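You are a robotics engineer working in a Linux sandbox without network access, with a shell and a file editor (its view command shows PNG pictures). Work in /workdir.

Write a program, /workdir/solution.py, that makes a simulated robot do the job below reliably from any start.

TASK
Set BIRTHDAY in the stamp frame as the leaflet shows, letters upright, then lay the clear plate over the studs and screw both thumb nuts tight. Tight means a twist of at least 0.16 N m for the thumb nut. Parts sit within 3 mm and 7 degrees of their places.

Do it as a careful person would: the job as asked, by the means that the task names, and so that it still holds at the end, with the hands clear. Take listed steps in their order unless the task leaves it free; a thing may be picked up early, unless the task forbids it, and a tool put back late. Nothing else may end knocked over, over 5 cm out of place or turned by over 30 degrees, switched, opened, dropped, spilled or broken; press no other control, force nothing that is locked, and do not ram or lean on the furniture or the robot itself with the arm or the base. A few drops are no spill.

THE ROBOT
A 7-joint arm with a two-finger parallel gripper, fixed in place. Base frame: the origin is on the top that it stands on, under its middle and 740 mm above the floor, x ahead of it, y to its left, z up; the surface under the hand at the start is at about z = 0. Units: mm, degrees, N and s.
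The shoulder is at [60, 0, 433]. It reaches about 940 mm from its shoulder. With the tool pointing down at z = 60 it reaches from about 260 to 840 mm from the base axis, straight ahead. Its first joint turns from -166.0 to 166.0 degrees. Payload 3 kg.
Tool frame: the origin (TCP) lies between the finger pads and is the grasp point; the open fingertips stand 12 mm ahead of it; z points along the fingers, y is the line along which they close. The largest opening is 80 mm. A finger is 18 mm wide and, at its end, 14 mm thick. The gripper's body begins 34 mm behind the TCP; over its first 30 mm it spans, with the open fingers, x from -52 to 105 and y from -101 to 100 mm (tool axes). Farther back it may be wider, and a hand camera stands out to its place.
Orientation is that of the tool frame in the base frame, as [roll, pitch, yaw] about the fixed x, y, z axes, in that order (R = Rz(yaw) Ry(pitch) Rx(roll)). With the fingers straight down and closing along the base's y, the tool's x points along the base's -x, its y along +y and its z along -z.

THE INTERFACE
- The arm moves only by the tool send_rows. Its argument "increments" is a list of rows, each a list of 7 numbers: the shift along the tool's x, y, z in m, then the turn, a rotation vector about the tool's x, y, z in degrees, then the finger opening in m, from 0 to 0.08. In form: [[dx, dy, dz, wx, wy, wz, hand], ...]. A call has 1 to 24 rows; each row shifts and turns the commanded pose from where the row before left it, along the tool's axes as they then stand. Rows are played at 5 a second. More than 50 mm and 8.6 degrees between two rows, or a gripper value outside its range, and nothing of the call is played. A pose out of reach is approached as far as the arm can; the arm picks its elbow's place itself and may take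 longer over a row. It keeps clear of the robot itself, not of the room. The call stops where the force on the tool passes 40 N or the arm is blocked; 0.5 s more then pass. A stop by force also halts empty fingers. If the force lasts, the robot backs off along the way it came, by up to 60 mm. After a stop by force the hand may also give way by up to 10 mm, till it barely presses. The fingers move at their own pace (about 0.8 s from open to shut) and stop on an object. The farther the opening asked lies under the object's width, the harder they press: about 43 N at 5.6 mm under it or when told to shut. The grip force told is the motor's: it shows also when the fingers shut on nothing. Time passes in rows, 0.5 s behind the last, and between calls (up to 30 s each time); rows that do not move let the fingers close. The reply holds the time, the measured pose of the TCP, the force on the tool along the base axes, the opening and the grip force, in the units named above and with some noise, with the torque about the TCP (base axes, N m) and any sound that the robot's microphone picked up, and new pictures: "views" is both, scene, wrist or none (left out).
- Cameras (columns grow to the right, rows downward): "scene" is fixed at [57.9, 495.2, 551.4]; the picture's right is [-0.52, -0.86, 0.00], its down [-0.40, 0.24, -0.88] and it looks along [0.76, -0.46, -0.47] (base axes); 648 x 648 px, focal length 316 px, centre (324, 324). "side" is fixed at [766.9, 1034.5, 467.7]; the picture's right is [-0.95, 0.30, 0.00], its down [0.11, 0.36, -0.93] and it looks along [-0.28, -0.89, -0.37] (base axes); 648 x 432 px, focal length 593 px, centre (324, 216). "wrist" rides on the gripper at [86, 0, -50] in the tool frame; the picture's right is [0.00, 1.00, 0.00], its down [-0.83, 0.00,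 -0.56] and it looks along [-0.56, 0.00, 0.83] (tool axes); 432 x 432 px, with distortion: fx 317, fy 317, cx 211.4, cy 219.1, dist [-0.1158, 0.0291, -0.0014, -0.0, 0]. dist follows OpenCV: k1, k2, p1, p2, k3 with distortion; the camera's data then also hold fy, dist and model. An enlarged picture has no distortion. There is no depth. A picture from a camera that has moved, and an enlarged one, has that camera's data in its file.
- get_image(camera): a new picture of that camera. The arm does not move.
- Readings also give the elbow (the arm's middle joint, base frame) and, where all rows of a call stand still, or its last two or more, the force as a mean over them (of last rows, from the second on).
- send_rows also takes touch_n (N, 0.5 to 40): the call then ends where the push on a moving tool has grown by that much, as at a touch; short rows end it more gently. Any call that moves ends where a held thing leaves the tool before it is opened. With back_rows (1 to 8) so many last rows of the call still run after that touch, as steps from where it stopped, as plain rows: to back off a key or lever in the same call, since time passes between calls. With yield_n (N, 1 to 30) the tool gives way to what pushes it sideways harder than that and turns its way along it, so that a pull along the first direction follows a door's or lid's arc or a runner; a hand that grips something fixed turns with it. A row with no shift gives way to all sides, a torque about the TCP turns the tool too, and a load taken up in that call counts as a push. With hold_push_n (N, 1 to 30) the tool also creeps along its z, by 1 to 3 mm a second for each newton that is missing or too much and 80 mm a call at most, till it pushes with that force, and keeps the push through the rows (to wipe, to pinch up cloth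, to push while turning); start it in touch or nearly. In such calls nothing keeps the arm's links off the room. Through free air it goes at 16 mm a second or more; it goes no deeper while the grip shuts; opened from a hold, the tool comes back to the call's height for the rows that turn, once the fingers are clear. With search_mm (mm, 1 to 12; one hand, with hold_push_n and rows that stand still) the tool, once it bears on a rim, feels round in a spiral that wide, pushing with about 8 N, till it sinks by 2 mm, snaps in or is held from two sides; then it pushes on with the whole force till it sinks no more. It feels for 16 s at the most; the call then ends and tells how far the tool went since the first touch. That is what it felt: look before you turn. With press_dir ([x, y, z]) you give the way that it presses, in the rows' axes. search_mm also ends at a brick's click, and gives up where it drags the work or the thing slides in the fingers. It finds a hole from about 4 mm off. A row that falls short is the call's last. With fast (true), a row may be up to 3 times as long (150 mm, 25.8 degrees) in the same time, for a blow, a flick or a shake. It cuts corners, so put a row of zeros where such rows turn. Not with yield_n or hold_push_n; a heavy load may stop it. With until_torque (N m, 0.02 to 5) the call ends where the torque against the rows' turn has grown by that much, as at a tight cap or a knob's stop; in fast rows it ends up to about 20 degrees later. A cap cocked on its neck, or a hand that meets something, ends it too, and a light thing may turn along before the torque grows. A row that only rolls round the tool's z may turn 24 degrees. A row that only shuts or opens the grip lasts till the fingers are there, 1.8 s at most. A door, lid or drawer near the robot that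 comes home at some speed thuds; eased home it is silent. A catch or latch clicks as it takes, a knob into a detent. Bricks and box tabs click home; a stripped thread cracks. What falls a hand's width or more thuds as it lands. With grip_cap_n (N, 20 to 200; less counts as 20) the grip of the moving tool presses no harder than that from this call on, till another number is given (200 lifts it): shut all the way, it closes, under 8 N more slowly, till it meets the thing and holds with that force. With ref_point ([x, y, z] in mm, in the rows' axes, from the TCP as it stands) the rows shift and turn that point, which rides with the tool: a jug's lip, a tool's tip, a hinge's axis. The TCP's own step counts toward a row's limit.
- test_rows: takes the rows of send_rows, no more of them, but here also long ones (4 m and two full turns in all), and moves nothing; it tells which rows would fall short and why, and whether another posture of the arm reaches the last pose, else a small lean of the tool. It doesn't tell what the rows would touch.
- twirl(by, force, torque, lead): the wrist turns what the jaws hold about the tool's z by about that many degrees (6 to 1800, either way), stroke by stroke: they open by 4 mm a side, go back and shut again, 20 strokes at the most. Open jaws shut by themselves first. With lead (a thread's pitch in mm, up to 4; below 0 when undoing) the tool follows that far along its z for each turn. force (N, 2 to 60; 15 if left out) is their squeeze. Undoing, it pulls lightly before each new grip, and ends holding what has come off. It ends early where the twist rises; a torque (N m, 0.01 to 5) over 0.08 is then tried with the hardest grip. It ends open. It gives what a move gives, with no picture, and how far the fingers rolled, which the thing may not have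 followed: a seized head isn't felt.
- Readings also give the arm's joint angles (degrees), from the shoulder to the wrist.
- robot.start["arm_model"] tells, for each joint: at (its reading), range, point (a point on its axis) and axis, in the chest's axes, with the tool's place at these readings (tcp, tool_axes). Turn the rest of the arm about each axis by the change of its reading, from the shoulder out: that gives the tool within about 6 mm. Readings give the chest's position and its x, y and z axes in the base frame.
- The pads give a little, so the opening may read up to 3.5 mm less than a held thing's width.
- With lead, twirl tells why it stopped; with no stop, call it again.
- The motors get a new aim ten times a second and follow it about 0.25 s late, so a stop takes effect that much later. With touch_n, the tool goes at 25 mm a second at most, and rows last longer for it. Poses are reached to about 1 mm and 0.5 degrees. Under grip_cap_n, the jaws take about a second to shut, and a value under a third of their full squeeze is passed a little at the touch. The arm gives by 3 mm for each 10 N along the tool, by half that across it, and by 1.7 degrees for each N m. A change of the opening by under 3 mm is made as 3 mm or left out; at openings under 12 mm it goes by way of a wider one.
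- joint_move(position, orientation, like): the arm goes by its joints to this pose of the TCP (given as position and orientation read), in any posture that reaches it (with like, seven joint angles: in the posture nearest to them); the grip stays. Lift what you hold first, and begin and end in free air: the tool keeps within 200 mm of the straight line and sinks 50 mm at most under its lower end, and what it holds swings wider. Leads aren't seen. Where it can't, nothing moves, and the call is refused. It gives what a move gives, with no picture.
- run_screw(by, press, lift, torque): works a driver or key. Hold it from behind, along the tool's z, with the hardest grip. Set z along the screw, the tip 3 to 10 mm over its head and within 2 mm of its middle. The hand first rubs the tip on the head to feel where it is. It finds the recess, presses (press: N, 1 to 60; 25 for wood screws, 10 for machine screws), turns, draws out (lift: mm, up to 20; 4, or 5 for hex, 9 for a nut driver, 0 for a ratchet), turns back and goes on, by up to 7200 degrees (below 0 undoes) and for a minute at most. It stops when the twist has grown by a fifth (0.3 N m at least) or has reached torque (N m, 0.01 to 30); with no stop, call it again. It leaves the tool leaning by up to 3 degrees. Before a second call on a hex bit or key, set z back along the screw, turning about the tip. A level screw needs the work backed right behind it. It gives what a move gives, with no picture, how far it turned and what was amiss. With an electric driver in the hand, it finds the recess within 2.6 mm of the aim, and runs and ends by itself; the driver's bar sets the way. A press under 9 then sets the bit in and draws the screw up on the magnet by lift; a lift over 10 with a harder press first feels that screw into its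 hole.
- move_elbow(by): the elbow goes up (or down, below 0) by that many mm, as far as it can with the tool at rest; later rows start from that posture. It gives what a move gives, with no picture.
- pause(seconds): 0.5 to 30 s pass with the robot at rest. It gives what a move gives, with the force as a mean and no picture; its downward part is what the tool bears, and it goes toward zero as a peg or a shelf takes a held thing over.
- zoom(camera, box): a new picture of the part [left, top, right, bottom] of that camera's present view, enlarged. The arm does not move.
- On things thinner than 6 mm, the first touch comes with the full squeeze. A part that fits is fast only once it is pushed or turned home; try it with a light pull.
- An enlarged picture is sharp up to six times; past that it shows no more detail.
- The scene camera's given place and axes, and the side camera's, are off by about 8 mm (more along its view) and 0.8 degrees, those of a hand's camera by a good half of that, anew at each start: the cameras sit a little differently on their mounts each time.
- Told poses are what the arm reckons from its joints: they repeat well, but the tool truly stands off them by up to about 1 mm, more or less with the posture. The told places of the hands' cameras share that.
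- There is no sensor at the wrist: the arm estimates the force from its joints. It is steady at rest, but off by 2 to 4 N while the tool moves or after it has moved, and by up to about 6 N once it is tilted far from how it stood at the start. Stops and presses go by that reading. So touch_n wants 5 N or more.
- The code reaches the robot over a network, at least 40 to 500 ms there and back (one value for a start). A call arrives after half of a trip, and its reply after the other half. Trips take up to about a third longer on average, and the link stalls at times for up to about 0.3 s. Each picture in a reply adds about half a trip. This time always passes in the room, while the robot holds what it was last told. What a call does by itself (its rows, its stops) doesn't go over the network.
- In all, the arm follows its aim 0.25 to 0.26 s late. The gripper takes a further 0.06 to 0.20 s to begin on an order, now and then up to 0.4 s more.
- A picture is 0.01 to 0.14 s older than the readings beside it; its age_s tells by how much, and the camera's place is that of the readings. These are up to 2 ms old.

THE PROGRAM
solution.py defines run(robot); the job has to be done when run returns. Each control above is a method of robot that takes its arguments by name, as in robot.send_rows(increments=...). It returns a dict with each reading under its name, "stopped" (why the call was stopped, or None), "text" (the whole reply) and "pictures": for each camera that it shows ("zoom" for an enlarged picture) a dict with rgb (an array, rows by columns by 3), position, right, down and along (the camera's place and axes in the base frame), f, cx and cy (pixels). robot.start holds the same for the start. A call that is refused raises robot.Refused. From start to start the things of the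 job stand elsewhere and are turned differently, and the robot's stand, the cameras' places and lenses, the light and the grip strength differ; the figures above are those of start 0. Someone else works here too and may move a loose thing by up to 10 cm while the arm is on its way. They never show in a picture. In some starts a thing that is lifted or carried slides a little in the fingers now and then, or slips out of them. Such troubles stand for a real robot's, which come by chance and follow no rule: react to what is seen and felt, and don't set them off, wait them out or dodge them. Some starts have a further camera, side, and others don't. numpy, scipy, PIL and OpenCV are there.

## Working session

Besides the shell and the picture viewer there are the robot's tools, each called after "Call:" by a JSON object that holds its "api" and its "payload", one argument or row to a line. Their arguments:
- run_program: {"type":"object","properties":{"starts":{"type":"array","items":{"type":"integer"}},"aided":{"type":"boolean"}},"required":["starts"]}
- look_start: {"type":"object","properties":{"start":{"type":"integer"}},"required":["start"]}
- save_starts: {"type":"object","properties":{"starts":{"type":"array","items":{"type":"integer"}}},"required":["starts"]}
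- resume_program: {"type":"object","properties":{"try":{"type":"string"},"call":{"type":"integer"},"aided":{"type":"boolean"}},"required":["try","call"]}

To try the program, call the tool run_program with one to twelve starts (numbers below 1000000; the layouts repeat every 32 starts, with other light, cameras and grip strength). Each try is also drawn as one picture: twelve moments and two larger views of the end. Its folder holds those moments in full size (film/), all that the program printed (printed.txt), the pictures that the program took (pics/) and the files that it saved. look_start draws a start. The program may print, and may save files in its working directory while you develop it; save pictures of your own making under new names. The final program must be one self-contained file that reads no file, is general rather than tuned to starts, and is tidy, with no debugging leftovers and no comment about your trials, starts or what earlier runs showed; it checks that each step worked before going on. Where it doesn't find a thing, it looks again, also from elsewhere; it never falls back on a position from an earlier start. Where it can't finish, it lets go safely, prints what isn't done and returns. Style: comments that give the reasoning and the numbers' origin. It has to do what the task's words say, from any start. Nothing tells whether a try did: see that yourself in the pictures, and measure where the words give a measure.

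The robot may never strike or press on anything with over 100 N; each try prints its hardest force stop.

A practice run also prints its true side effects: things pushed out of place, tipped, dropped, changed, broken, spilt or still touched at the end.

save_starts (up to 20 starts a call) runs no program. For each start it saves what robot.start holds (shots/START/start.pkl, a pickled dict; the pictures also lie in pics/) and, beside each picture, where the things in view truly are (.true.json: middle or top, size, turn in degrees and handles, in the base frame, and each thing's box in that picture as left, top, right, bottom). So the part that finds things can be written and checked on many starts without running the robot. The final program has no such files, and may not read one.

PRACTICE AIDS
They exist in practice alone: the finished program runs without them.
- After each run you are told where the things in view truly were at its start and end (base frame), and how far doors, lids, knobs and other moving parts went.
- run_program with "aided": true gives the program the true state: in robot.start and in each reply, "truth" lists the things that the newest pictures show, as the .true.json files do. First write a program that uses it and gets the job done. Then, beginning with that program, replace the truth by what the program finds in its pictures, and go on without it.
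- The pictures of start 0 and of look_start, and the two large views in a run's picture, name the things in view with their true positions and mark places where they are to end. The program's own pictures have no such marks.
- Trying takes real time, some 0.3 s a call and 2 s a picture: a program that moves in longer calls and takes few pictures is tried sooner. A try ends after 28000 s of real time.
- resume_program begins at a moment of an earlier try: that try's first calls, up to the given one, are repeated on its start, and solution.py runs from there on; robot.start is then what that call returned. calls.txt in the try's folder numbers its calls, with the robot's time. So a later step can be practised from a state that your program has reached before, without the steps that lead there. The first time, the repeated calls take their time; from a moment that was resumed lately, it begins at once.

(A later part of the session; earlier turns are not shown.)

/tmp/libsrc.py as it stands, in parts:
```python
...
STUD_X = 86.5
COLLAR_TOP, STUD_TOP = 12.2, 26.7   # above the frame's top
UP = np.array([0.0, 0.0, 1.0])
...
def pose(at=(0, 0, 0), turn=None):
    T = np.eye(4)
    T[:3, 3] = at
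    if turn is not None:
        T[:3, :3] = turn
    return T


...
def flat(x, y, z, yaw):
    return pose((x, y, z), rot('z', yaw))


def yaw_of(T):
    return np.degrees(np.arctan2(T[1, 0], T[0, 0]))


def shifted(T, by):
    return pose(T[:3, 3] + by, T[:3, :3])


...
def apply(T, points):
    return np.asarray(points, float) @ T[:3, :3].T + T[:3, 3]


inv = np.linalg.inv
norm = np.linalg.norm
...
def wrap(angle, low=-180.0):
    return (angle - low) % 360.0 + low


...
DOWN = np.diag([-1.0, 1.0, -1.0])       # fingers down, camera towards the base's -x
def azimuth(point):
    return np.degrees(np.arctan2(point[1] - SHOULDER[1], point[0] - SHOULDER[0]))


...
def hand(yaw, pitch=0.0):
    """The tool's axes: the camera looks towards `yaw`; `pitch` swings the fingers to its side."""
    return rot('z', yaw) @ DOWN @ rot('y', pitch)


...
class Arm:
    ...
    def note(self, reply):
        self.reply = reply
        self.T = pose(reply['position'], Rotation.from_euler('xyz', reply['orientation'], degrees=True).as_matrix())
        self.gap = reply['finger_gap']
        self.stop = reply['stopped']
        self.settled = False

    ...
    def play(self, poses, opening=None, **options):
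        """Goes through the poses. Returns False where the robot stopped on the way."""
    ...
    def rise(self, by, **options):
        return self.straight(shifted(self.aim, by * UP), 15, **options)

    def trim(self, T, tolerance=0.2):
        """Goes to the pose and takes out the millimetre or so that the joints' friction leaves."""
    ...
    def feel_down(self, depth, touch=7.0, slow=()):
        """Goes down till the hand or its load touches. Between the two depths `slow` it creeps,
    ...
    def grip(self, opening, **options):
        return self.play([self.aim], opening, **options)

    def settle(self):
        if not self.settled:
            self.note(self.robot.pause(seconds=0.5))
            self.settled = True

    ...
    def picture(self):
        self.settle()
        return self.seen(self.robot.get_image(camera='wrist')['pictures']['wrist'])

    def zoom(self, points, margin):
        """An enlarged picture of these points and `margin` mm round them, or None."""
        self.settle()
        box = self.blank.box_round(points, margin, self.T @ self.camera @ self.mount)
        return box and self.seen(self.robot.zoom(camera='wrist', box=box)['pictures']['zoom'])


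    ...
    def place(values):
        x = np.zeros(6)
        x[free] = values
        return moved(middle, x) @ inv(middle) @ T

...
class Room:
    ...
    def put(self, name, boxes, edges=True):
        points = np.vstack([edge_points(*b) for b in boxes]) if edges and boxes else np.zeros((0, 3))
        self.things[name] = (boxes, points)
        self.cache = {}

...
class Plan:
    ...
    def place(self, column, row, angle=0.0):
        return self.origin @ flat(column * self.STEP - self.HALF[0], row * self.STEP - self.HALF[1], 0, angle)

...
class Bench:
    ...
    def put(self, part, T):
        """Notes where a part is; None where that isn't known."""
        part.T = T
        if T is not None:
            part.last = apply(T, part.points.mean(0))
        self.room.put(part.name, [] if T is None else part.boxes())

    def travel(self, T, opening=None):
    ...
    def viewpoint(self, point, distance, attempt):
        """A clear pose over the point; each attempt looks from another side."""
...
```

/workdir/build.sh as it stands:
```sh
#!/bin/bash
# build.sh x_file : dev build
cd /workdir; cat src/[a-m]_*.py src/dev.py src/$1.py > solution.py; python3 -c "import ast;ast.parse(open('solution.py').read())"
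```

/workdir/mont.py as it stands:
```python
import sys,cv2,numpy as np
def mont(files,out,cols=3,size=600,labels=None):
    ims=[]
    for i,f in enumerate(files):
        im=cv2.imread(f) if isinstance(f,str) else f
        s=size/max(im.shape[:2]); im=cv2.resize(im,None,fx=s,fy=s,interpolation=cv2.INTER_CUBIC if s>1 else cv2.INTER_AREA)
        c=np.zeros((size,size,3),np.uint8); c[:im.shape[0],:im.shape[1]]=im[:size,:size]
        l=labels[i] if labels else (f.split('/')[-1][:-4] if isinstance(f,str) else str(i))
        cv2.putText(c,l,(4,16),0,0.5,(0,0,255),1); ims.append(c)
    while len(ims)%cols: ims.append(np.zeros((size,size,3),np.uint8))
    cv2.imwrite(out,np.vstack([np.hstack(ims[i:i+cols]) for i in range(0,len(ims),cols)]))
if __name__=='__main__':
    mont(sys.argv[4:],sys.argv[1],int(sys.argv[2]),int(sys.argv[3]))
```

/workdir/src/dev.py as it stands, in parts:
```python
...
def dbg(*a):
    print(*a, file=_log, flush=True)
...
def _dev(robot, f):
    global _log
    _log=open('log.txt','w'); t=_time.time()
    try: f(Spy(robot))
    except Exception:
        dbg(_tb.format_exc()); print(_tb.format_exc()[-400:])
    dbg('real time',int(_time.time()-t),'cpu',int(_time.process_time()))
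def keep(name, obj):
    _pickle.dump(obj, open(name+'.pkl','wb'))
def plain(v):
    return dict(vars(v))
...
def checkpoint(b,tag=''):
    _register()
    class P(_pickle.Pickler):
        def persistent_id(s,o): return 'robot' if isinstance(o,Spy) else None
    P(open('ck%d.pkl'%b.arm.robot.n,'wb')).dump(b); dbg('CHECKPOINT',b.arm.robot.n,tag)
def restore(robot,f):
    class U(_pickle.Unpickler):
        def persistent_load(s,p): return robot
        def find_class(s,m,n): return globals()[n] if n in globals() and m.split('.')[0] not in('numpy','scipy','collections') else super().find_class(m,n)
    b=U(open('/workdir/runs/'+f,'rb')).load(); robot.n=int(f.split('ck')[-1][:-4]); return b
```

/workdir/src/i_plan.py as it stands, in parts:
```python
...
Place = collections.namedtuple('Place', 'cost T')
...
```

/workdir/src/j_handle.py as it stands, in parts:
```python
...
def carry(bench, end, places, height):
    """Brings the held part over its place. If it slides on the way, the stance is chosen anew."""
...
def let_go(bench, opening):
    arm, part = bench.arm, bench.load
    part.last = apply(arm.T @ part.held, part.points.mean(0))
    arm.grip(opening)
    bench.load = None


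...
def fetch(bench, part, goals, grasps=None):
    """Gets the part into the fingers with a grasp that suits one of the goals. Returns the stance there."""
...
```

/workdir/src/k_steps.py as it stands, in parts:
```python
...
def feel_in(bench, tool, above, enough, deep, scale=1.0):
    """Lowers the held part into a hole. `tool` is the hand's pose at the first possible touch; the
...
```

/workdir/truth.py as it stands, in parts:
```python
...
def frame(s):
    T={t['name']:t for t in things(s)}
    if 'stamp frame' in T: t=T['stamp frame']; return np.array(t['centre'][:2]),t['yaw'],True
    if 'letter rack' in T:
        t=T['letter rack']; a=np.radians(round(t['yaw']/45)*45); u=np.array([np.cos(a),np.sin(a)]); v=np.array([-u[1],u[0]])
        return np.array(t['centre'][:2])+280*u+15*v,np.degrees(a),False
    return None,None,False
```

Call:
{"api": "run_program", "payload": {
  "starts": [0,10,13]
}}

```text
start 0: the program ran to its end; ended at 402 s after 290 calls; force stops 0; side effects: none; picture: runs/016_start0/film.png
truly, at the start (base frame, mm): teal letter peg middle [847.0, 283.0, 17.0], turned 136.0 degrees; red letter peg middle [853.0, 228.0, 17.0], turned -176.0 degrees; pink letter peg middle [674.0, 459.0, 17.0], turned 179.0 degrees; green letter peg middle [790.0, 189.0, 17.0], turned -31.0 degrees; purple letter peg middle [727.0, 193.0, 17.0], turned 21.0 degrees; yellow letter peg middle [475.0, 306.0, 17.0], turned -20.0 degrees; orange letter peg middle [495.0, 351.0, 17.0], turned -50.0 degrees; blue letter peg middle [530.0, 421.0, 17.0], turned -137.0 degrees; clear clamp plate middle [606.0, 88.0, 21.0], turned -133.0 degrees; thumb nut middle [488.0, -91.0, 16.0], turned -128.0 degrees; thumb nut middle [657.0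, 27.0, 7.0], turned 111.0 degrees; birthday stamp leaflet middle [772.0, -41.0, 133.0], turned -135.0 degrees; green brush head middle [320.0, -225.0, 34.0], turned 45.0 degrees; clamp board middle [568.0, 48.0, 9.0], turned -133.0 degrees; stamp frame middle [444.0, 83.0, 34.0], turned -135.0 degrees; red brush head middle [286.0, -258.0, 34.0], turned 45.0 degrees
truly, at the end (base frame, mm): teal letter peg middle [438.0, 76.0, 25.0], turned -135.0 degrees; red letter peg middle [486.0, 124.0, 25.0], turned -135.0 degrees; pink letter peg middle [402.0, 40.0, 25.0], turned -136.0 degrees; green letter peg middle [450.0, 88.0, 25.0], turned -135.0 degrees; purple letter peg middle [414.0, 52.0, 25.0], turned -135.0 degrees; yellow letter peg middle [462.0, 100.0, 25.0], turned -135.0 degrees; orange letter peg middle [474.0, 112.0, 25.0], turned -135.0 degrees; blue letter peg middle [426.0, 64.0, 25.0], turned -135.0 degrees; clear clamp plate middle [606.0, 88.0, 21.0], turned -133.0 degrees; thumb nut middle [488.0, -91.0, 16.0], turned -128.0 degrees; thumb nut middle [657.0, 27.0, 7.0], turned 111.0 degrees; stamp frame middle [444.0, 82.0, 34.0], turned -135.0 degrees; clamp board middle [568.0, 48.0, 9.0], turned -133.0 degrees; green brush head middle [320.0, -225.0, 34.0], turned 45.0 degrees; brush stand middle [203.0, -157.0, 20.0], turned -135.0 degrees; red brush head middle [286.0, -258.0, 34.0], turned 45.0 degrees
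done 290 401.4

start 10: the program ran to its end; ended at 498 s after 284 calls; force stops 0; side effects: none; picture: runs/016_start10/film.png
truly, at the start (base frame, mm): teal letter peg middle [590.0, 449.0, 17.0], turned 151.0 degrees; red letter peg middle [414.0, 167.0, 17.0], turned -141.0 degrees; pink letter peg middle [464.0, 240.0, 17.0], turned -158.0 degrees; green letter peg middle [566.0, 274.0, 17.0], turned -101.0 degrees; purple letter peg middle [273.0, 207.0, 17.0], turned -22.0 degrees; yellow letter peg middle [312.0, 404.0, 17.0], turned -66.0 degrees; orange letter peg middle [432.0, 295.0, 17.0], turned 125.0 degrees; blue letter peg middle [200.0, 396.0, 17.0], turned -86.0 degrees; clear clamp plate middle [327.0, 511.0, 21.0], turned 45.0 degrees; thumb nut middle [526.0, 617.0, 7.0], turned -115.0 degrees; thumb nut middle [626.0, 487.0, 7.0], turned 85.0 degrees; grey letter peg middle [335.0, 368.0, 23.0], turned 45.0 degrees; brown letter peg middle [354.0, 293.0, 23.0], turned 45.0 degrees; letter rack middle [359.0, 345.0, 9.0], turned 45.0 degrees; clamp board middle [366.0, 550.0, 9.0], turned 45.0 degrees; stamp frame middle [546.0, 553.0, 34.0], turned 45.0 degrees
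truly, at the end (base frame, mm): teal letter peg middle [552.0, 559.0, 25.0], turned 45.0 degrees; red letter peg middle [504.0, 511.0, 25.0], turned 45.0 degrees; pink letter peg middle [588.0, 595.0, 25.0], turned 44.0 degrees; green letter peg middle [540.0, 547.0, 25.0], turned 45.0 degrees; purple letter peg middle [576.0, 583.0, 25.0], turned 45.0 degrees; yellow letter peg middle [528.0, 535.0, 25.0], turned 45.0 degrees; orange letter peg middle [516.0, 523.0, 25.0], turned 45.0 degrees; blue letter peg middle [564.0, 571.0, 25.0], turned 44.0 degrees; clear clamp plate middle [327.0, 511.0, 21.0], turned 45.0 degrees; thumb nut middle [526.0, 617.0, 7.0], turned -115.0 degrees; thumb nut middle [626.0, 487.0, 7.0], turned 85.0 degrees; stamp frame middle [546.0, 553.0, 34.0], turned 45.0 degrees; clamp board middle [366.0, 550.0, 9.0], turned 45.0 degrees; green brush head middle [670.0, 861.0, 34.0], turned -135.0 degrees; brush stand middle [787.0, 794.0, 20.0], turned 45.0 degrees; birthday stamp leaflet middle [307.0, 736.0, 133.0], turned 38.0 degrees
done 284 496.6

start 13: the program ran to its end; ended at 432 s after 277 calls; force stops 0; side effects: none; picture: runs/016_start13/film.png
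truly, at the start (base frame, mm): teal letter peg middle [221.0, 411.0, 17.0], turned -124.0 degrees; red letter peg middle [487.0, 214.0, 17.0], turned -23.0 degrees; pink letter peg middle [542.0, 570.0, 17.0], turned -75.0 degrees; green letter peg middle [251.0, 326.0, 17.0], turned 1.0 degrees; purple letter peg middle [520.0, 95.0, 17.0], turned -151.0 degrees; yellow letter peg middle [607.0, 278.0, 17.0], turned 154.0 degrees; orange letter peg middle [478.0, 494.0, 17.0], turned -55.0 degrees; blue letter peg middle [661.0, 295.0, 17.0], turned 7.0 degrees; clear clamp plate middle [413.0, 546.0, 21.0], turned 44.0 degrees; thumb nut middle [516.0, 533.0, 7.0], turned 111.0 degrees; thumb nut middle [642.0, 397.0, 7.0], turned 68.0 degrees; brown letter peg middle [425.0, 293.0, 23.0], turned 45.0 degrees; letter rack middle [430.0, 345.0, 9.0], turned 45.0 degrees; grey letter peg middle [406.0, 368.0, 23.0], turned 45.0 degrees
truly, at the end (base frame, mm): teal letter peg middle [623.0, 559.0, 25.0], turned 45.0 degrees; red letter peg middle [575.0, 511.0, 25.0], turned 45.0 degrees; pink letter peg middle [660.0, 596.0, 25.0], turned 45.0 degrees; green letter peg middle [611.0, 547.0, 25.0], turned 45.0 degrees; purple letter peg middle [648.0, 583.0, 25.0], turned 45.0 degrees; yellow letter peg middle [599.0, 535.0, 25.0], turned 45.0 degrees; orange letter peg middle [587.0, 523.0, 25.0], turned 45.0 degrees; blue letter peg middle [636.0, 571.0, 25.0], turned 45.0 degrees; clear clamp plate middle [413.0, 546.0, 21.0], turned 44.0 degrees; thumb nut middle [516.0, 533.0, 7.0], turned 111.0 degrees; thumb nut middle [642.0, 397.0, 7.0], turned 68.0 degrees; stamp frame middle [618.0, 553.0, 34.0], turned 45.0 degrees; clamp board middle [453.0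, 584.0, 9.0], turned 44.0 degrees; brush stand middle [857.0, 794.0, 20.0], turned 45.0 degrees; birthday stamp leaflet middle [373.0, 741.0, 133.0], turned 49.0 degrees; grey letter peg middle [406.0, 368.0, 23.0], turned 45.0 degrees
done 277 431.4
```

```bash
cd /workdir && for s in 0 10 13; do echo == $s; grep -E '^(MOVE|TROUBLE|CHECK|   (held|feel|peg|seen))' runs/016_start$s/log.txt | cut -c1-150; grep cam-tool runs/016_start$s/log.txt | sed -n '1p;10p;30p;60p'; done | awk '!/CHECKPOINT/ || / 7$/' | grep -v "seen off" | head -130
```

```text
== 0
MOVE peg B final cost 2.3 width 22 tool in part [ 3.76 -0.    4.34] lean 19 19 start 1.1 end 0.5 place 0.0 cpu 13
   held peg B across 2.73 y -0.04 ray -0.36 pivot 1.3 met 0.98 SLID
   held peg B across -0.01 y 0.02 ray -0.05 pivot -0.1 met 0.98 
   feel (0, 0) before [0.17 0.26 0.45] after [0.67 0.66] depth 19.8 [2.8, 0.2, 0.8]
   peg B in socket [0.   0.29 1.2 ] free [-0.67  0.29  0.7 ] yaw -0.1
MOVE peg I final cost 0.1 width 22 tool in part [ 2.5 -0.   2. ] lean 0 0 start 0.0 end 0.0 place 0.0 cpu 14
   held peg I across -0.25 y 0.10 ray -0.85 pivot 1.4 met 0.92 
   feel (0, 0) before [ 0.13 -0.29  0.62] after [ 0.43 -0.69] depth 20.5 [1.9, 0.6, 0.5]
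   peg I in socket [0.   0.56 0.14] free [0.37 0.56 0.57] yaw -0.3
MOVE peg R final cost 0.1 width 22 tool in part [ 2.5 -0.   2. ] lean 0 0 start 0.0 end 0.0 place 0.0 cpu 15
   held peg R across -0.25 y 0.10 ray -1.31 pivot 0.4 met 0.94 
   feel (0, 0) before [ 0.64 -0.41 -0.18] after [0.54 0.39] depth 20.6 [1.9, -0.4, 1.1]
   peg R in socket [0.   0.36 0.3 ] free [0.58 0.36 0.98] yaw -0.8
MOVE peg T final cost 0.9 width 22 tool in part [ 1.07 -0.    2.31] lean 10 10 start 0.3 end 0.5 place 0.0 cpu 17
   held peg T across -0.01 y 0.12 ray -0.90 pivot 0.7 met 0.97 
   feel (0, 0) before [ 0.07 -0.11  0.12] after [-0.33  0.39] depth 20.1 [1.2, -0.9, 0.1]
   peg T in socket [-0.    0.35  0.31] free [0.38 0.35 0.88] yaw -0.2
MOVE peg H stage cost 2.5 width 16 tool in part [0.   4.   0.93] lean 30 29 start 1.4 end 0.7 place 0.0 cpu 21
   held peg H across -0.14 y -0.03 ray -1.16 pivot -1.8 met 1.00 
MOVE peg H final cost 0.1 width 22 tool in part [ 2.5 -0.   2. ] lean 0 0 start 0.0 end 0.0 place 0.0 cpu 22
   held peg H across -0.50 y 0.11 ray -2.69 pivot 1.8 met 0.96 
   feel (0, 0) before [-0.6   0.35  0.73] after [-0.1   0.75] depth 20.5 [0.5, -0.1, 0.5]
   peg H in socket [0.   0.34 0.64] free [0.04 0.34 0.69] yaw -0.5
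MOVE peg D final cost 0.1 width 22 tool in part [ 2.5 -0.   2. ] lean 0 0 start 0.0 end 0.0 place 0.0 cpu 23
   held peg D across 0.67 y 0.08 ray -0.55 pivot 0.7 met 1.00 
   feel (0, 0) before [ 0.43 -0.14  0.12] after [0.63 0.06] depth 19.2 [1.2, 1.2, -0.1]
   peg D in socket [0.01 0.89 0.24] free [0.94 0.88 1.34] yaw -0.4
MOVE peg A final cost 0.2 width 22 tool in part [ 2.5 -0.   2. ] lean 0 0 start 0.1 end 0.0 place 0.0 cpu 24
   held peg A across -0.22 y 0.11 ray -1.38 pivot 1.0 met 0.93 
   feel (0, 0) before [-0.2  -0.14  0.22] after [0.8  0.46] depth 20.6 [0.5, 0.5, 1.0]
   peg A in socket [0.01 0.92 0.02] free [0.39 0.92 0.46] yaw -0.5
MOVE peg Y final cost 0.4 width 22 tool in part [ 2.5 -0.   2. ] lean 0 0 start 0.3 end 0.0 place 0.0 cpu 25
   held peg Y across -0.29 y 0.13 ray -0.73 pivot 1.2 met 0.91 
   feel (0, 0) before [ 0.16 -0.75  0.92] after [0.36 0.15] depth 2.9 [3.3, 1.5, -1.7]
   feel (0.8, 0) before [-0.97 -0.09  0.12] after [-1.17 -0.09] depth 0.4 [2.7, -0.1, -0.8]
   feel (-0.8, 0) before [0.1  0.59 0.62] after [-0.1  -0.01] depth 20.6 [0.8, 0.6, -0.9]
   peg Y in socket [0.01 0.94 0.42] free [-0.19  0.94  0.19] yaw -0.6
CHECKPOINT 290 7
      cam-tool [ 0.21  0.66 -0.6 ] [-0.01 -0.02  0.01]
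      cam-tool [ 0.52  0.8  -0.51] [0.05 0.11 0.04]
      cam-tool [ 0.09  0.54 -0.05] [ 0.01  0.   -0.05]
      cam-tool [ 0.86  0.68 -0.45] [-0.08  0.04 -0.02]
== 10
MOVE peg B final cost 0.0 width 22 tool in part [0. 0. 2.] lean 0 0 start 0.0 end 0.0 place 0.0 cpu 14
   held peg B across 0.08 y -0.33 ray -1.23 pivot 0.4 met 0.98 
   feel (0, 0) before [ 0.27  0.09 -1.  ] after [ 0.07 -0.31] depth 19.8 [-1.4, 1.3, 1.9]
   peg B in socket [ 0.   -0.42 -0.36] free [ 1.03 -0.41  0.81] yaw 0.2
MOVE peg I final cost 0.1 width 22 tool in part [2.5 0.  2. ] lean 0 0 start 0.0 end 0.0 place 0.0 cpu 15
   held peg I across 0.13 y -0.43 ray -0.42 pivot 1.4 met 0.91 
   feel (0, 0) before [ 0.1  -0.33 -0.5 ] after [0.1  0.07] depth 20.3 [-0.7, 2.7, 0.9]
   peg I in socket [ 0.   -0.37  0.45] free [ 0.21 -0.37  0.21] yaw -0.0
MOVE peg R final cost 0.1 width 22 tool in part [ 2.5 -0.   2. ] lean 0 0 start 0.0 end 0.0 place 0.0 cpu 16
   held peg R across -0.08 y -0.34 ray -1.49 pivot 0.3 met 0.95 
   feel (0, 0) before [-0.05  0.32 -0.1 ] after [-0.25  0.42] depth 20.4 [-0.4, 1.6, 1.5]
   peg R in socket [ 0.01  0.97 -0.5 ] free [1.12 0.96 0.74] yaw -0.7
MOVE peg T final cost 0.1 width 22 tool in part [ 2.5 -0.   2. ] lean 0 0 start 0.0 end 0.0 place 0.0 cpu 17
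   held peg T across 0.09 y -0.31 ray -1.24 pivot 0.7 met 0.91 
   feel (0, 0) before [0.14 0.46 0.1 ] after [-0.16 -0.14] depth 3.5 [0.1, 0.4, -1.8]
   feel (0.8, 0) before [-0.13  0.3   0.1 ] after [-0.33 -0.  ] depth 2.5 [-0.2, 2.3, -0.5]
   feel (-0.8, 0) before [ 0.21 -0.37  0.5 ] after [ 0.21 -0.07] depth 20.2 [0.0, 0.2, 1.4]
   peg T in socket [-0.    0.33  0.06] free [0.6  0.33 0.72] yaw 0.3
MOVE peg H final cost 0.1 width 22 tool in part [2.5 0.  2. ] lean 0 0 start 0.0 end 0.0 place 0.0 cpu 18
   held peg H across -0.05 y -0.38 ray -1.43 pivot 0.4 met 0.90 
   feel (0, 0) before [-0.18  0.04 -0.1 ] after [ 0.32 -0.06] depth 19.4 [-1.7, 1.7, 1.5]
   peg H in socket [ 0.   -0.06 -0.35] free [-0.7  -0.06  0.45] yaw -0.3
MOVE peg D final cost 0.3 width 22 tool in part [ 2.5 -0.   2. ] lean 0 0 start 0.0 end 0.2 place 0.0 cpu 19
   held peg D across 0.00 y -0.35 ray -1.59 pivot 0.1 met 0.99 
   feel (0, 0) before [0.06 0.   0.  ] after [0.26 0.  ] depth 19.9 [-2.4, 0.5, 0.5]
   peg D in socket [-0.    0.19 -0.49] free [1.47 0.21 1.15] yaw -0.7
MOVE peg A final cost 1.0 width 22 tool in part [1.07 0.   2.31] lean 10 10 start 0.4 end 0.5 place 0.0 cpu 21
   held peg A across 2.01 y -0.36 ray -0.65 pivot 0.3 met 0.92 SLID
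   held peg A across 0.00 y 0.00 ray 0.02 pivot -0.0 met 0.92 
   feel (0, 0) before [ 0.17  0.28 -0.06] after [-0.13 -0.02] depth 2.7 [-1.2, 0.5, -0.5]
   feel (0.8, 0) before [ 0.14 -0.35 -0.86] after [ 0.04 -0.45] depth 19.6 [-1.1, 1.8, -0.3]
   peg A in socket [ 0.   -0.27  0.12] free [-0.34 -0.27  0.44] yaw -0.3
MOVE peg Y final cost 1.2 width 22 tool in part [1.07 0.   2.31] lean 10 10 start 0.3 end 0.9 place 0.0 cpu 22
   held peg Y across -0.02 y -0.37 ray -1.40 pivot 0.9 met 0.98 
   feel (0, 0) before [ 0.15 -0.16  0.  ] after [ 0.35 -0.56] depth 20.5 [-1.6, -0.2, 2.0]
   peg Y in socket [-0.   -0.58 -0.17] free [-0.07 -0.58 -0.11] yaw -0.6
CHECKPOINT 284 7
      cam-tool [ 0.59 -0.05 -0.4 ] [ 0.03  0.09 -0.01]
      cam-tool [ 0.73 -0.31 -0.28] [-0.05  0.06 -0.01]
      cam-tool [ 1.01  0.09 -0.51] [-0.06  0.09  0.06]
      cam-tool [ 0.51 -0.28 -0.74] [-0.02  0.04  0.02]
== 13
MOVE peg B final cost 0.0 width 22 tool in part [0. 0. 2.] lean 0 0 start 0.0 end 0.0 place 0.0 cpu 12
   held peg B across -0.04 y -0.10 ray -0.98 pivot 0.7 met 0.94 
   feel (0, 0) before [ 0.2  -0.26  0.57] after [-0.1   0.54] depth 20.3 [-0.1, 1.1, 1.3]
   peg B in socket [-0.01  0.36 -0.13] free [-0.59  0.33  0.55] yaw -0.4
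MOVE peg I final cost 0.1 width 22 tool in part [ 2.5 -0.   2. ] lean 0 0 start 0.0 end 0.0 place 0.0 cpu 13
   held peg I across -0.30 y -0.10 ray -1.43 pivot 0.4 met 0.93 
   feel (0, 0) before [-0.07 -0.52  0.36] after [-0.27 -0.42] depth 20.6 [0.9, -1.6, 1.8]
   peg I in socket [ 0.   -0.1   1.21] free [-0.58 -0.13  0.54] yaw -0.5
MOVE peg R final cost 0.2 width 22 tool in part [2.5 0.  2. ] lean 0 0 start 0.0 end 0.1 place 0.0 cpu 14
   held peg R across -0.23 y -0.08 ray -0.97 pivot 0.8 met 0.92 
   feel (0, 0) before [-0.46 -0.15 -0.14] after [-0.16 -0.35] depth 20.3 [0.1, -1.6, 0.4]
   peg R in socket [ 0.   -0.09  0.13] free [-0.54 -0.12  0.78] yaw 0.2
MOVE peg T final cost 0.9 width 22 tool in part [1.07 0.   2.31] lean 10 10 start 0.3 end 0.5 place 0.0 cpu 15
   held peg T across -0.12 y -0.06 ray -1.38 pivot 1.2 met 0.89 
   feel (0, 0) before [-0.62  0.08 -0.84] after [0.38 0.48] depth 20.3 [1.7, 0.0, 0.4]
   peg T in socket [ 0.01 -0.13  0.  ] free [-0.73 -0.16  0.7 ] yaw 0.0
MOVE peg H final cost 1.1 width 22 tool in part [1.07 0.   2.31] lean 10 10 start 0.3 end 0.8 place 0.0 cpu 17
   held peg H across -0.04 y -0.10 ray -1.26 pivot 0.8 met 0.97 
   feel (0, 0) before [-0.07 -0.19 -0.03] after [0.33 0.11] depth 20.1 [0.1, 2.2, 1.5]
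   peg H in socket [ 0.01 -0.22  0.1 ] free [-0.65 -0.25  0.71] yaw -0.3
MOVE peg D final cost 1.7 width 22 tool in part [-0.39  0.    2.37] lean 19 19 start 0.5 end 1.1 place 0.6 cpu 18
   held peg D across 0.09 y -0.05 ray -1.21 pivot 0.0 met 0.94 
   feel (0, 0) before [-0.01  0.1   0.67] after [ 0.09 -0.2 ] depth 16.3 [-0.8, 1.6, -1.3]
   peg D in socket [ 0.04 -0.79  1.28] free [ 0.1  -0.79  1.39] yaw -0.4
MOVE peg A final cost 2.2 width 22 tool in part [-1.83  0.    2.18] lean 30 29 start 0.8 end 1.4 place 0.6 cpu 20
   held peg A across 0.11 y 0.03 ray -0.15 pivot 0.4 met 0.98 
   feel (0, 0) before [-0.15  0.24 -0.33] after [-0.45 -0.06] depth 14.6 [-0.4, 0.4, -0.5]
   peg A in socket [ 0.04 -0.55 -0.4 ] free [ 0.16 -0.54 -0.04] yaw 0.1
MOVE peg Y stage cost 0.0 width 22 tool in part [0. 0. 2.] lean 0 0 start 0.0 end 0.0 place 0.0 cpu 22
   held peg Y across -0.26 y 0.03 ray -0.41 pivot 1.0 met 0.92 
MOVE peg Y final cost 2.8 width 22 tool in part [-1.83  0.    2.18] lean 29 29 start 0.7 end 2.0 place 0.6 cpu 23
   held peg Y across 0.21 y -0.00 ray -0.67 pivot 0.2 met 0.95 
   feel (0, 0) before [-0.22 -0.29 -0.34] after [-0.52 -0.39] depth 15.4 [0.1, 0.3, -0.2]
   peg Y in socket [ 0.04 -0.51 -1.23] free [ 0.3  -0.49 -0.47] yaw -0.0
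CHECKPOINT 277 7
      cam-tool [-0.01 -0.97 -0.4 ] [0.1  0.   0.01]
      cam-tool [ 0.04 -0.76 -0.25] [ 0.06 -0.06 -0.03]
      cam-tool [ 0.04 -0.76 -0.3 ] [ 0.13 -0.01 -0.01]
      cam-tool [ 0.16 -0.86 -0.23] [-0.01  0.12 -0.04]
```

```bash
cd /workdir && cat > src/x_t.py <<'EOF'

def shot(name,view):
    keep(name,plain(view)); cv2.imwrite(name+'.png',view.rgb[...,::-1])
def job(robot):
    b=restore(robot,CK); arm=b.arm; plate=b.plate
    b.travel(b.viewpoint(b.frame.T[:3,3],220,0))
    shot('over',arm.zoom(apply(b.frame.T,[(-110,0,0),(110,0,0)]),20))
    goals=[Place(0,b.frame.T@flat(0,0,18.5,t)) for t in (0,180)]
    end=carry(b,fetch(b,plate,goals),goals,30)
    shot('carry',arm.picture())
    feel_in(b,shifted(end.place.T,14.2*UP)@inv(plate.held),3,9,15,2)
    let_go(b,end.opening); arm.rise(50)
    shot('laid',arm.picture())
    b.put(plate,end.place.T)
    b.travel(b.viewpoint(b.frame.T[:3,3],220,0))
    shot('over2',arm.zoom(apply(b.frame.T,[(-110,0,0),(110,0,0)]),20))
    checkpoint(b,'plate')
    nut=b.nuts[0]
    goals=[Place(0,b.frame.T@flat(-STUD_X,0,STUD_TOP+12,t)) for t in nut.turns]
    end=carry(b,fetch(b,nut,goals),goals,20)
    shot('nut',arm.zoom(end.place.T[:3,3],40))
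    checkpoint(b,'nut')
CK='016_start0/ck290.pkl'
def run(robot): _dev(robot,job)
EOF
./build.sh x_t
```

```text
(no output)
```

Call:
{"api": "resume_program", "payload": {
  "try": "runs/016_start0",
  "call": 290
}}

```text
start 0: the program ran to its end; ended at 453 s after 40 calls; force stops 0; side effects: frame nut is still touched; picture: runs/017_start0/film.png
truly, at the start (base frame, mm): teal letter peg middle [847.0, 283.0, 17.0], turned 136.0 degrees; red letter peg middle [853.0, 228.0, 17.0], turned -176.0 degrees; pink letter peg middle [674.0, 459.0, 17.0], turned 179.0 degrees; green letter peg middle [790.0, 189.0, 17.0], turned -31.0 degrees; purple letter peg middle [727.0, 193.0, 17.0], turned 21.0 degrees; yellow letter peg middle [475.0, 306.0, 17.0], turned -20.0 degrees; orange letter peg middle [495.0, 351.0, 17.0], turned -50.0 degrees; blue letter peg middle [530.0, 421.0, 17.0], turned -137.0 degrees; clear clamp plate middle [606.0, 88.0, 21.0], turned -133.0 degrees; thumb nut middle [488.0, -91.0, 16.0], turned -128.0 degrees; thumb nut middle [657.0, 27.0, 7.0], turned 111.0 degrees; birthday stamp leaflet middle [772.0, -41.0, 133.0], turned -135.0 degrees; green brush head middle [320.0, -225.0, 34.0], turned 45.0 degrees; clamp board middle [568.0, 48.0, 9.0], turned -133.0 degrees; stamp frame middle [444.0, 83.0, 34.0], turned -135.0 degrees; red brush head middle [286.0, -258.0, 34.0], turned 45.0 degrees
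truly, at the end (base frame, mm): teal letter peg middle [438.0, 77.0, 25.0], turned -135.0 degrees; red letter peg middle [486.0, 124.0, 25.0], turned -135.0 degrees; pink letter peg middle [402.0, 40.0, 25.0], turned -136.0 degrees; green letter peg middle [450.0, 88.0, 25.0], turned -135.0 degrees; purple letter peg middle [414.0, 52.0, 25.0], turned -135.0 degrees; yellow letter peg middle [462.0, 100.0, 25.0], turned -135.0 degrees; orange letter peg middle [474.0, 112.0, 25.0], turned -135.0 degrees; blue letter peg middle [426.0, 64.0, 25.0], turned -135.0 degrees; clear clamp plate middle [444.0, 83.0, 44.0], turned -135.0 degrees; thumb nut middle [488.0, -91.0, 16.0], turned -128.0 degrees; thumb nut middle [505.0, 144.0, 80.0], turned 110.0 degrees; stamp frame middle [444.0, 82.0, 34.0], turned -135.0 degrees; clamp board middle [568.0, 48.0, 9.0], turned -133.0 degrees; grey letter peg middle [654.0, 268.0, 23.0], turned -135.0 degrees; letter rack middle [631.0, 292.0, 9.0], turned -135.0 degrees; brown letter peg middle [636.0, 343.0, 23.0], turned -135.0 degrees
```

```bash
cd /workdir && grep -vE 'cam-tool|zoom$' runs/017_start0/log.txt | cut -c1-200 | grep -E '^(MOVE|TROU|CHECK|   [a-z])'; cd runs/017_start0; python3 ../../mont.py ../../pics/m.jpg 3 432 over.png carry.png laid.png over2.png nut.png
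```

```text
MOVE plate final cost 0.0 width 30 tool in part [-35.   0.   3.] lean 0 0 start 0.0 end 0.0 place 0.0 cpu 1
   seen off [-0.28  0.23 -0.  ] [ 0.    0.   -0.09]
   gripped plate off [ 0.06  0.31 -0.6 ] [ 0.2  -0.3   0.18] gap 29.1
   held plate across -0.46 y -0.03 ray 0.56 pivot 0.0 met 0.87 
   feel (0, 0) before [-0.47  0.16  0.52] after [0.53 0.06] depth 14.1 [2.1, 0.1, -0.7]
CHECKPOINT 316 plate
MOVE first nut final cost 0.0 width 23 tool in part [0. 0. 1.] lean 0 0 start 0.0 end 0.0 place 0.0 cpu 2
   seen off [ 0.32 -0.08 -0.  ] [0. 0. 0.]
   gripped first nut off [-0.57  0.09  0.3 ] [ 0.3 -0.2  0.2] gap 23.0
   held first nut across -0.28 y 0.12 ray -1.49 pivot 0.1 met 1.00 
CHECKPOINT 330 nut
```

View /workdir/pics/m.jpg

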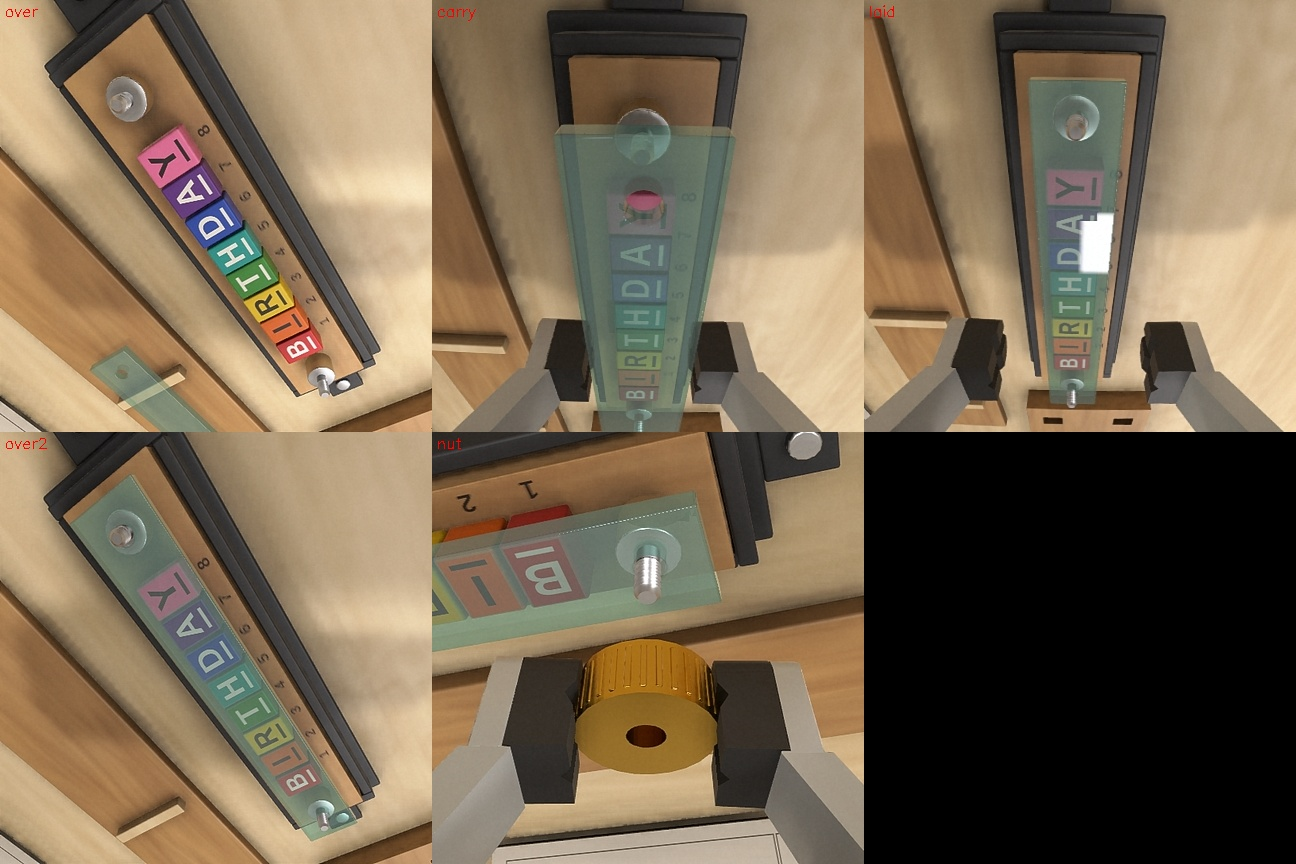

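```bash
cd /workdir && cat > src/x_t.py <<'EOF'

def job(robot):
    b=restore(robot,CK); arm=b.arm; nut=b.nuts[0]
    stud=apply(b.frame.T,(-STUD_X,0,STUD_TOP+14))
    cur=arm.T@nut.held
    yaw0=azimuth(stud)+130
    def tool(yaw,z,off=(0,0,0)):
        R=hand(yaw); return pose(stud+off+UP*z-R@nut.held[:3,3],R)
    b.travel(tool(yaw0,15))
    for off in ((4.5,0,0),(2,0,0),(1.2,0,0),(0,0,0)):
        arm.trim(tool(yaw0,2,np.array(off))); arm.feel_down(7,7,(0,8)); dbg('TOUCH',off,(arm.T@nut.held)[:3,3]-stud,arm.reply['wrist_force'])
        arm.settle(); dbg('   settled',(arm.T@nut.held)[:3,3]-stud,arm.reply['wrist_force'])
        if off[0]: arm.rise(6)
    z=(arm.T@nut.held)[2,3]-stud[2]
    S=180
    for k in range(18):
        ok=arm.play([tool(yaw0-a,z-a/360) for a in np.arange(1,25)*S/24],until_torque=0.25)
        a=wrap(yaw0-yaw_of(arm.T@pose(turn=DOWN)),-90); m0=arm.reply['moment'][2]
        arm.settle(); m1=arm.reply['moment'][2]; F=arm.reply['wrist_force']; g=arm.gap
        arm.grip(32); arm.settle(); m2=arm.reply['moment'][2]
        dbg('STROKE',k,'a %.1f'%a,'Mz',m0,m1,m2,'twist %.2f'%(m1-m2),'F',np.array(F)-arm.reply['wrist_force'],'gap',g,'z %.1f'%z,ok)
        z-=a/360
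        if m1-m2>0.15: break
        arm.play([tool(yaw0-a*(1-t),z) for t in np.arange(1,25)/24]+[tool(yaw0,z)])
        arm.grip(0,grip_cap_n=20)
    b.load=None
    b.z=z; b.yaw0=yaw0; b.a=a
    checkpoint(b,'tight')
CK='017_start0/ck330.pkl'
def run(robot): _dev(robot,job)
EOF
./build.sh x_t; tail -3 runs/017_start0/calls.txt | cut -c1-150
```

```text
328 452.4 s pause
329 452.5 s zoom
330 452.9 s zoom
```

Call:
{"api": "resume_program", "payload": {
  "try": "runs/017_start0",
  "call": 330
}}

```text
start 0: the program ran to its end; ended at 779 s after 155 calls; force stops 0; side effects: frame nut is still touched; picture: runs/018_start0/film.png
truly, at the start (base frame, mm): teal letter peg middle [847.0, 283.0, 17.0], turned 136.0 degrees; red letter peg middle [853.0, 228.0, 17.0], turned -176.0 degrees; pink letter peg middle [674.0, 459.0, 17.0], turned 179.0 degrees; green letter peg middle [790.0, 189.0, 17.0], turned -31.0 degrees; purple letter peg middle [727.0, 193.0, 17.0], turned 21.0 degrees; yellow letter peg middle [475.0, 306.0, 17.0], turned -20.0 degrees; orange letter peg middle [495.0, 351.0, 17.0], turned -50.0 degrees; blue letter peg middle [530.0, 421.0, 17.0], turned -137.0 degrees; clear clamp plate middle [606.0, 88.0, 21.0], turned -133.0 degrees; thumb nut middle [488.0, -91.0, 16.0], turned -128.0 degrees; thumb nut middle [657.0, 27.0, 7.0], turned 111.0 degrees; birthday stamp leaflet middle [772.0, -41.0, 133.0], turned -135.0 degrees; green brush head middle [320.0, -225.0, 34.0], turned 45.0 degrees; clamp board middle [568.0, 48.0, 9.0], turned -133.0 degrees; stamp frame middle [444.0, 83.0, 34.0], turned -135.0 degrees; red brush head middle [286.0, -258.0, 34.0], turned 45.0 degrees
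truly, at the end (base frame, mm): teal letter peg middle [438.0, 77.0, 25.0], turned -135.0 degrees; red letter peg middle [486.0, 125.0, 25.0], turned -135.0 degrees; pink letter peg middle [402.0, 41.0, 25.0], turned -135.0 degrees; green letter peg middle [450.0, 89.0, 25.0], turned -135.0 degrees; purple letter peg middle [414.0, 53.0, 25.0], turned -135.0 degrees; yellow letter peg middle [462.0, 101.0, 25.0], turned -135.0 degrees; orange letter peg middle [474.0, 113.0, 25.0], turned -135.0 degrees; blue letter peg middle [426.0, 66.0, 25.0], turned -135.0 degrees; clear clamp plate middle [445.0, 83.0, 44.0], turned -135.0 degrees; thumb nut middle [488.0, -91.0, 16.0], turned -128.0 degrees; thumb nut middle [505.0, 144.0, 54.0], turned -79.0 degrees; stamp frame middle [444.0, 83.0, 34.0], turned -135.0 degrees; clamp board middle [568.0, 48.0, 9.0], turned -133.0 degrees; grey letter peg middle [654.0, 268.0, 23.0], turned -135.0 degrees; letter rack middle [631.0, 292.0, 9.0], turned -135.0 degrees; brown letter peg middle [636.0, 343.0, 23.0], turned -135.0 degrees
```

```bash
cd /workdir && grep -E '^(TOUCH|STROKE|   settled|CHECK)' runs/018_start0/log.txt | cut -c1-200; grep -A8 'STROKE 3 ' runs/018_start0/log.txt | cut -c1-260
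```

```text
TOUCH (4.5, 0, 0) [ 4.01  0.59 -0.07] [0.4, -1.0, -0.7]
   settled [ 4.11  0.59 -0.07] [0.5, -0.9, -0.8]
TOUCH (2, 0, 0) [ 2.41 -0.32 -0.07] [1.2, 0.4, -1.4]
   settled [ 2.41 -0.32 -0.07] [1.3, 0.5, -1.6]
TOUCH (1.2, 0, 0) [ 1.5   0.08 -0.17] [1.4, 1.8, -2.9]
   settled [ 1.5   0.08 -0.17] [1.4, 1.8, -2.9]
TOUCH (0, 0, 0) [-0.2   0.08 -2.37] [-1.0, -0.9, 0.2]
   settled [-0.2   0.08 -2.37] [-0.7, -0.7, 0.3]
STROKE 0 a 179.6 Mz 0.05 0.05 0.01 twist 0.04 F [ 0.4 -0.4 -1.3] gap 21.8 z -2.4 True
STROKE 1 a 180.1 Mz 0.01 0.0 0.01 twist -0.01 F [ 0.4  1.  -0.8] gap 21.8 z -2.9 True
STROKE 2 a 180.0 Mz 0.03 0.01 0.05 twist -0.04 F [0.1 0.8 0. ] gap 21.8 z -3.4 True
STROKE 3 a 180.2 Mz 0.01 0.0 0.01 twist -0.01 F [-0.4  0.4  0.2] gap 21.8 z -3.9 True
STROKE 4 a 179.9 Mz 0.03 0.02 0.01 twist 0.01 F [1.1 0.6 0.6] gap 21.8 z -4.4 True
STROKE 5 a 179.9 Mz 0.19 0.2 0.23 twist -0.03 F [0.3 0.8 0. ] gap 21.8 z -4.9 True
STROKE 6 a 180.0 Mz -0.03 -0.02 -0.01 twist -0.01 F [0.6 1.3 0. ] gap 21.8 z -5.4 True
STROKE 7 a 179.7 Mz 0.05 0.03 0.01 twist 0.02 F [-0.3 -1.3  0.2] gap 21.8 z -5.9 True
STROKE 8 a 138.1 Mz 0.22 0.2 0.19 twist 0.01 F [-0.2  0.6  0. ] gap 21.8 z -6.4 False
STROKE 9 a 180.4 Mz 0.01 0.03 0.06 twist -0.03 F [-2.2  0.6  0.9] gap 21.8 z -6.8 True
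STROKE 10 a 180.4 Mz -0.05 -0.07 -0.06 twist -0.01 F [ 0.4 -0.6  0.7] gap 21.8 z -7.3 True
STROKE 11 a 180.2 Mz -0.04 -0.05 -0.06 twist 0.01 F [-2.8  0.9  1.1] gap 21.8 z -7.8 True
STROKE 12 a 40.2 Mz 0.04 0.04 0.04 twist 0.00 F [0.4 0.  0. ] gap 21.8 z -8.3 False
STROKE 13 a 20.4 Mz 0.07 0.03 0.02 twist 0.01 F [0.3 0.2 0. ] gap 22.4 z -8.4 False
STROKE 14 a 24.3 Mz -0.09 -0.05 0.02 twist -0.07 F [0.  0.5 1.3] gap 21.8 z -8.4 False
STROKE 15 a 29.9 Mz 0.11 0.21 0.11 twist 0.10 F [ 0.2 -0.3  0. ] gap 22.4 z -8.5 False
STROKE 16 a 30.2 Mz 0.06 0.07 -0.06 twist 0.13 F [-0.6 -0.3  0.1] gap 22.4 z -8.6 False
STROKE 17 a 27.0 Mz 0.16 0.11 0.03 twist 0.08 F [0.3 0.4 0. ] gap 21.8 z -8.7 False
CHECKPOINT 485 tight
STROKE 3 a 180.2 Mz 0.01 0.0 0.01 twist -0.01 F [-0.4  0.4  0.2] gap 21.8 z -3.9 True
   . 385 send_ 13  t556.2 p[504.4, 142.1, 68.1] o[179.9, 0.3, -114.3] F[1.3, 0.6, -0.2] Mz0.02 g31.9/0.0 q[5, 35, 7, 136, -26, 8, -27]  
   . 386 send_ 12  t559.2 p[505.4, 142.5, 68.1] o[-179.9, -0.1, -32.1] F[1.4, -1.6, -0.7] Mz0.08 g31.9/0.0 q[-10, 38, 19, 133, -52, 15, -91]  
   . 387 send_ 1 {'grip_cap_n': 20} t560.9 p[505.3, 142.6, 68.1] o[-179.9, -0.1, -32.1] F[1.1, -1.8, -0.5] Mz0.08 g21.8/16.2 q[-10, 38, 19, 133, -52, 15, -91]  
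   . 388 send_ 24 {'until_torque': 0.25} t566.7 p[504.4, 143.2, 67.8] o[179.8, -0.3, 148.0] F[1.7, 0.6, -0.4] Mz0.03 g21.8/17.3 q[22, 35, -2, 137, 13, 7, 39]  
   . 389 pause 0 {'seconds': 0.5} t567.8 p[504.4, 143.2, 67.8] o[179.8, -0.2, 148.1] F[1.9, 0.5, -0.4] Mz0.02 g21.8/17.1 q[22, 35, -2, 137, 13, 7, 39]  
   . 390 send_ 1  t568.8 p[504.2, 143.1, 68.6] o[179.8, -0.2, 148.1] F[0.8, 0.0, -1.0] Mz0.03 g31.9/0.1 q[22, 34, -2, 137, 13, 7, 39]  
   . 391 pause 0 {'seconds': 0.5} t569.9 p[504.3, 143.1, 68.6] o[179.8, -0.2, 148.1] F[0.8, -0.1, -1.0] Mz0.01 g31.9/0.1 q[22, 34, -2, 137, 13, 7, 39]  
STROKE 4 a 179.9 Mz 0.03 0.02 0.01 twist 0.01 F [1.1 0.6 0.6] gap 21.8 z -4.4 True
```

```bash
cd /workdir && grep -A9 'STROKE 11 ' runs/018_start0/log.txt | cut -c1-420; cat > src/x_t.py <<'EOF'

def truth_nut(robot,arm,at):
    arm.zoom(at,30)
    t=min((t for t in robot.last if t['name']=='thumb nut'),key=lambda t:norm(np.array(t['centre'])-at))
    return t
def job(robot):
    b=restore(robot,CK); arm=b.arm; nut=b.nuts[0]; robot.n=N
    arm.note(robot.start); arm.aim=arm.T; arm.opening=0
    stud=apply(b.frame.T,(-STUD_X,0,STUD_TOP+14)); yaw0=b.yaw0; z=-8.3
    def tool(yaw,z,off=(0,0,0)):
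        R=hand(yaw); return pose(stud+off+UP*z-R@nut.held[:3,3],R)
    dbg(truth_nut(robot,arm,stud))
    for a in range(10,171,10):
        arm.play([tool(yaw0-a+5,z),tool(yaw0-a,z)]); arm.settle()
        t=truth_nut(robot,arm,stud)
        dbg('STEP',a,'hand %.1f'%yaw_of(arm.T),'nut',t['yaw'],t['centre'],'Mz',arm.reply['moment'][2],'gap',arm.gap,arm.reply['finger_force'])
    m=arm.reply['moment'][2]; arm.grip(32); arm.settle(); dbg('STEP twist',m-arm.reply['moment'][2],truth_nut(robot,arm,stud)['yaw'])
CK='018_start0/ck485.pkl'; N=443
def run(robot): _dev(robot,job)
EOF
./build.sh x_t
```

```text
STROKE 11 a 180.2 Mz -0.04 -0.05 -0.06 twist 0.01 F [-2.8  0.9  1.1] gap 21.8 z -7.8 True
   . 441 send_ 13  t698.1 p[505.5, 142.4, 64.0] o[180.0, 0.0, -114.6] F[2.1, -0.1, -1.9] Mz0.04 g31.9/0.1 q[3, 36, 8, 135, -31, 9, -23]  
   . 442 send_ 12  t701.1 p[506.2, 142.4, 63.7] o[-179.9, -0.1, -32.1] F[-0.8, -0.3, -1.2] Mz0.05 g31.9/0.0 q[-12, 39, 21, 132, -55, 16, -89]  
   . 443 send_ 1 {'grip_cap_n': 20} t702.8 p[506.1, 142.5, 63.6] o[-179.9, -0.2, -32.2] F[-1.0, -0.3, -0.9] Mz0.06 g21.8/17.2 q[-12, 39, 21, 132, -55, 16, -89]  
   . 444 send_ 24 {'until_torque': 0.25} t704.7 p[505.7, 142.2, 63.6] o[-179.9, -0.1, -72.3] F[1.5, 1.3, -2.2] Mz0.04 g21.8/17.2 q[-4, 38, 14, 134, -45, 12, -55] stopped in row 7: the torque grew by the amount asked; the commanded pose is now the measured one 
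   . 445 pause 0 {'seconds': 0.5} t705.8 p[505.7, 142.2, 63.6] o[-179.9, -0.1, -72.3] F[1.8, 1.2, -2.2] Mz0.04 g21.8/17.2 q[-4, 38, 14, 134, -45, 12, -55]  
   . 446 send_ 1  t706.9 p[505.7, 142.2, 63.5] o[-179.9, -0.1, -72.3] F[1.5, 1.2, -2.2] Mz0.04 g31.9/0.2 q[-4, 38, 14, 134, -45, 12, -55]  
   . 447 pause 0 {'seconds': 0.5} t708.0 p[505.7, 142.2, 63.5] o[-179.9, -0.1, -72.3] F[1.4, 1.2, -2.2] Mz0.04 g31.9/0.1 q[-4, 38, 14, 134, -45, 12, -55]  
STROKE 12 a 40.2 Mz 0.04 0.04 0.04 twist 0.00 F [0.4 0.  0. ] gap 21.8 z -8.3 False
   . 448 send_ 13  t711.2 p[505.6, 143.2, 62.1] o[180.0, -0.2, -50.8] F[0.8, 1.3, -1.9] Mz0.0 g31.9/0.1 q[-8, 39, 17, 133, -51, 14, -72]  
```

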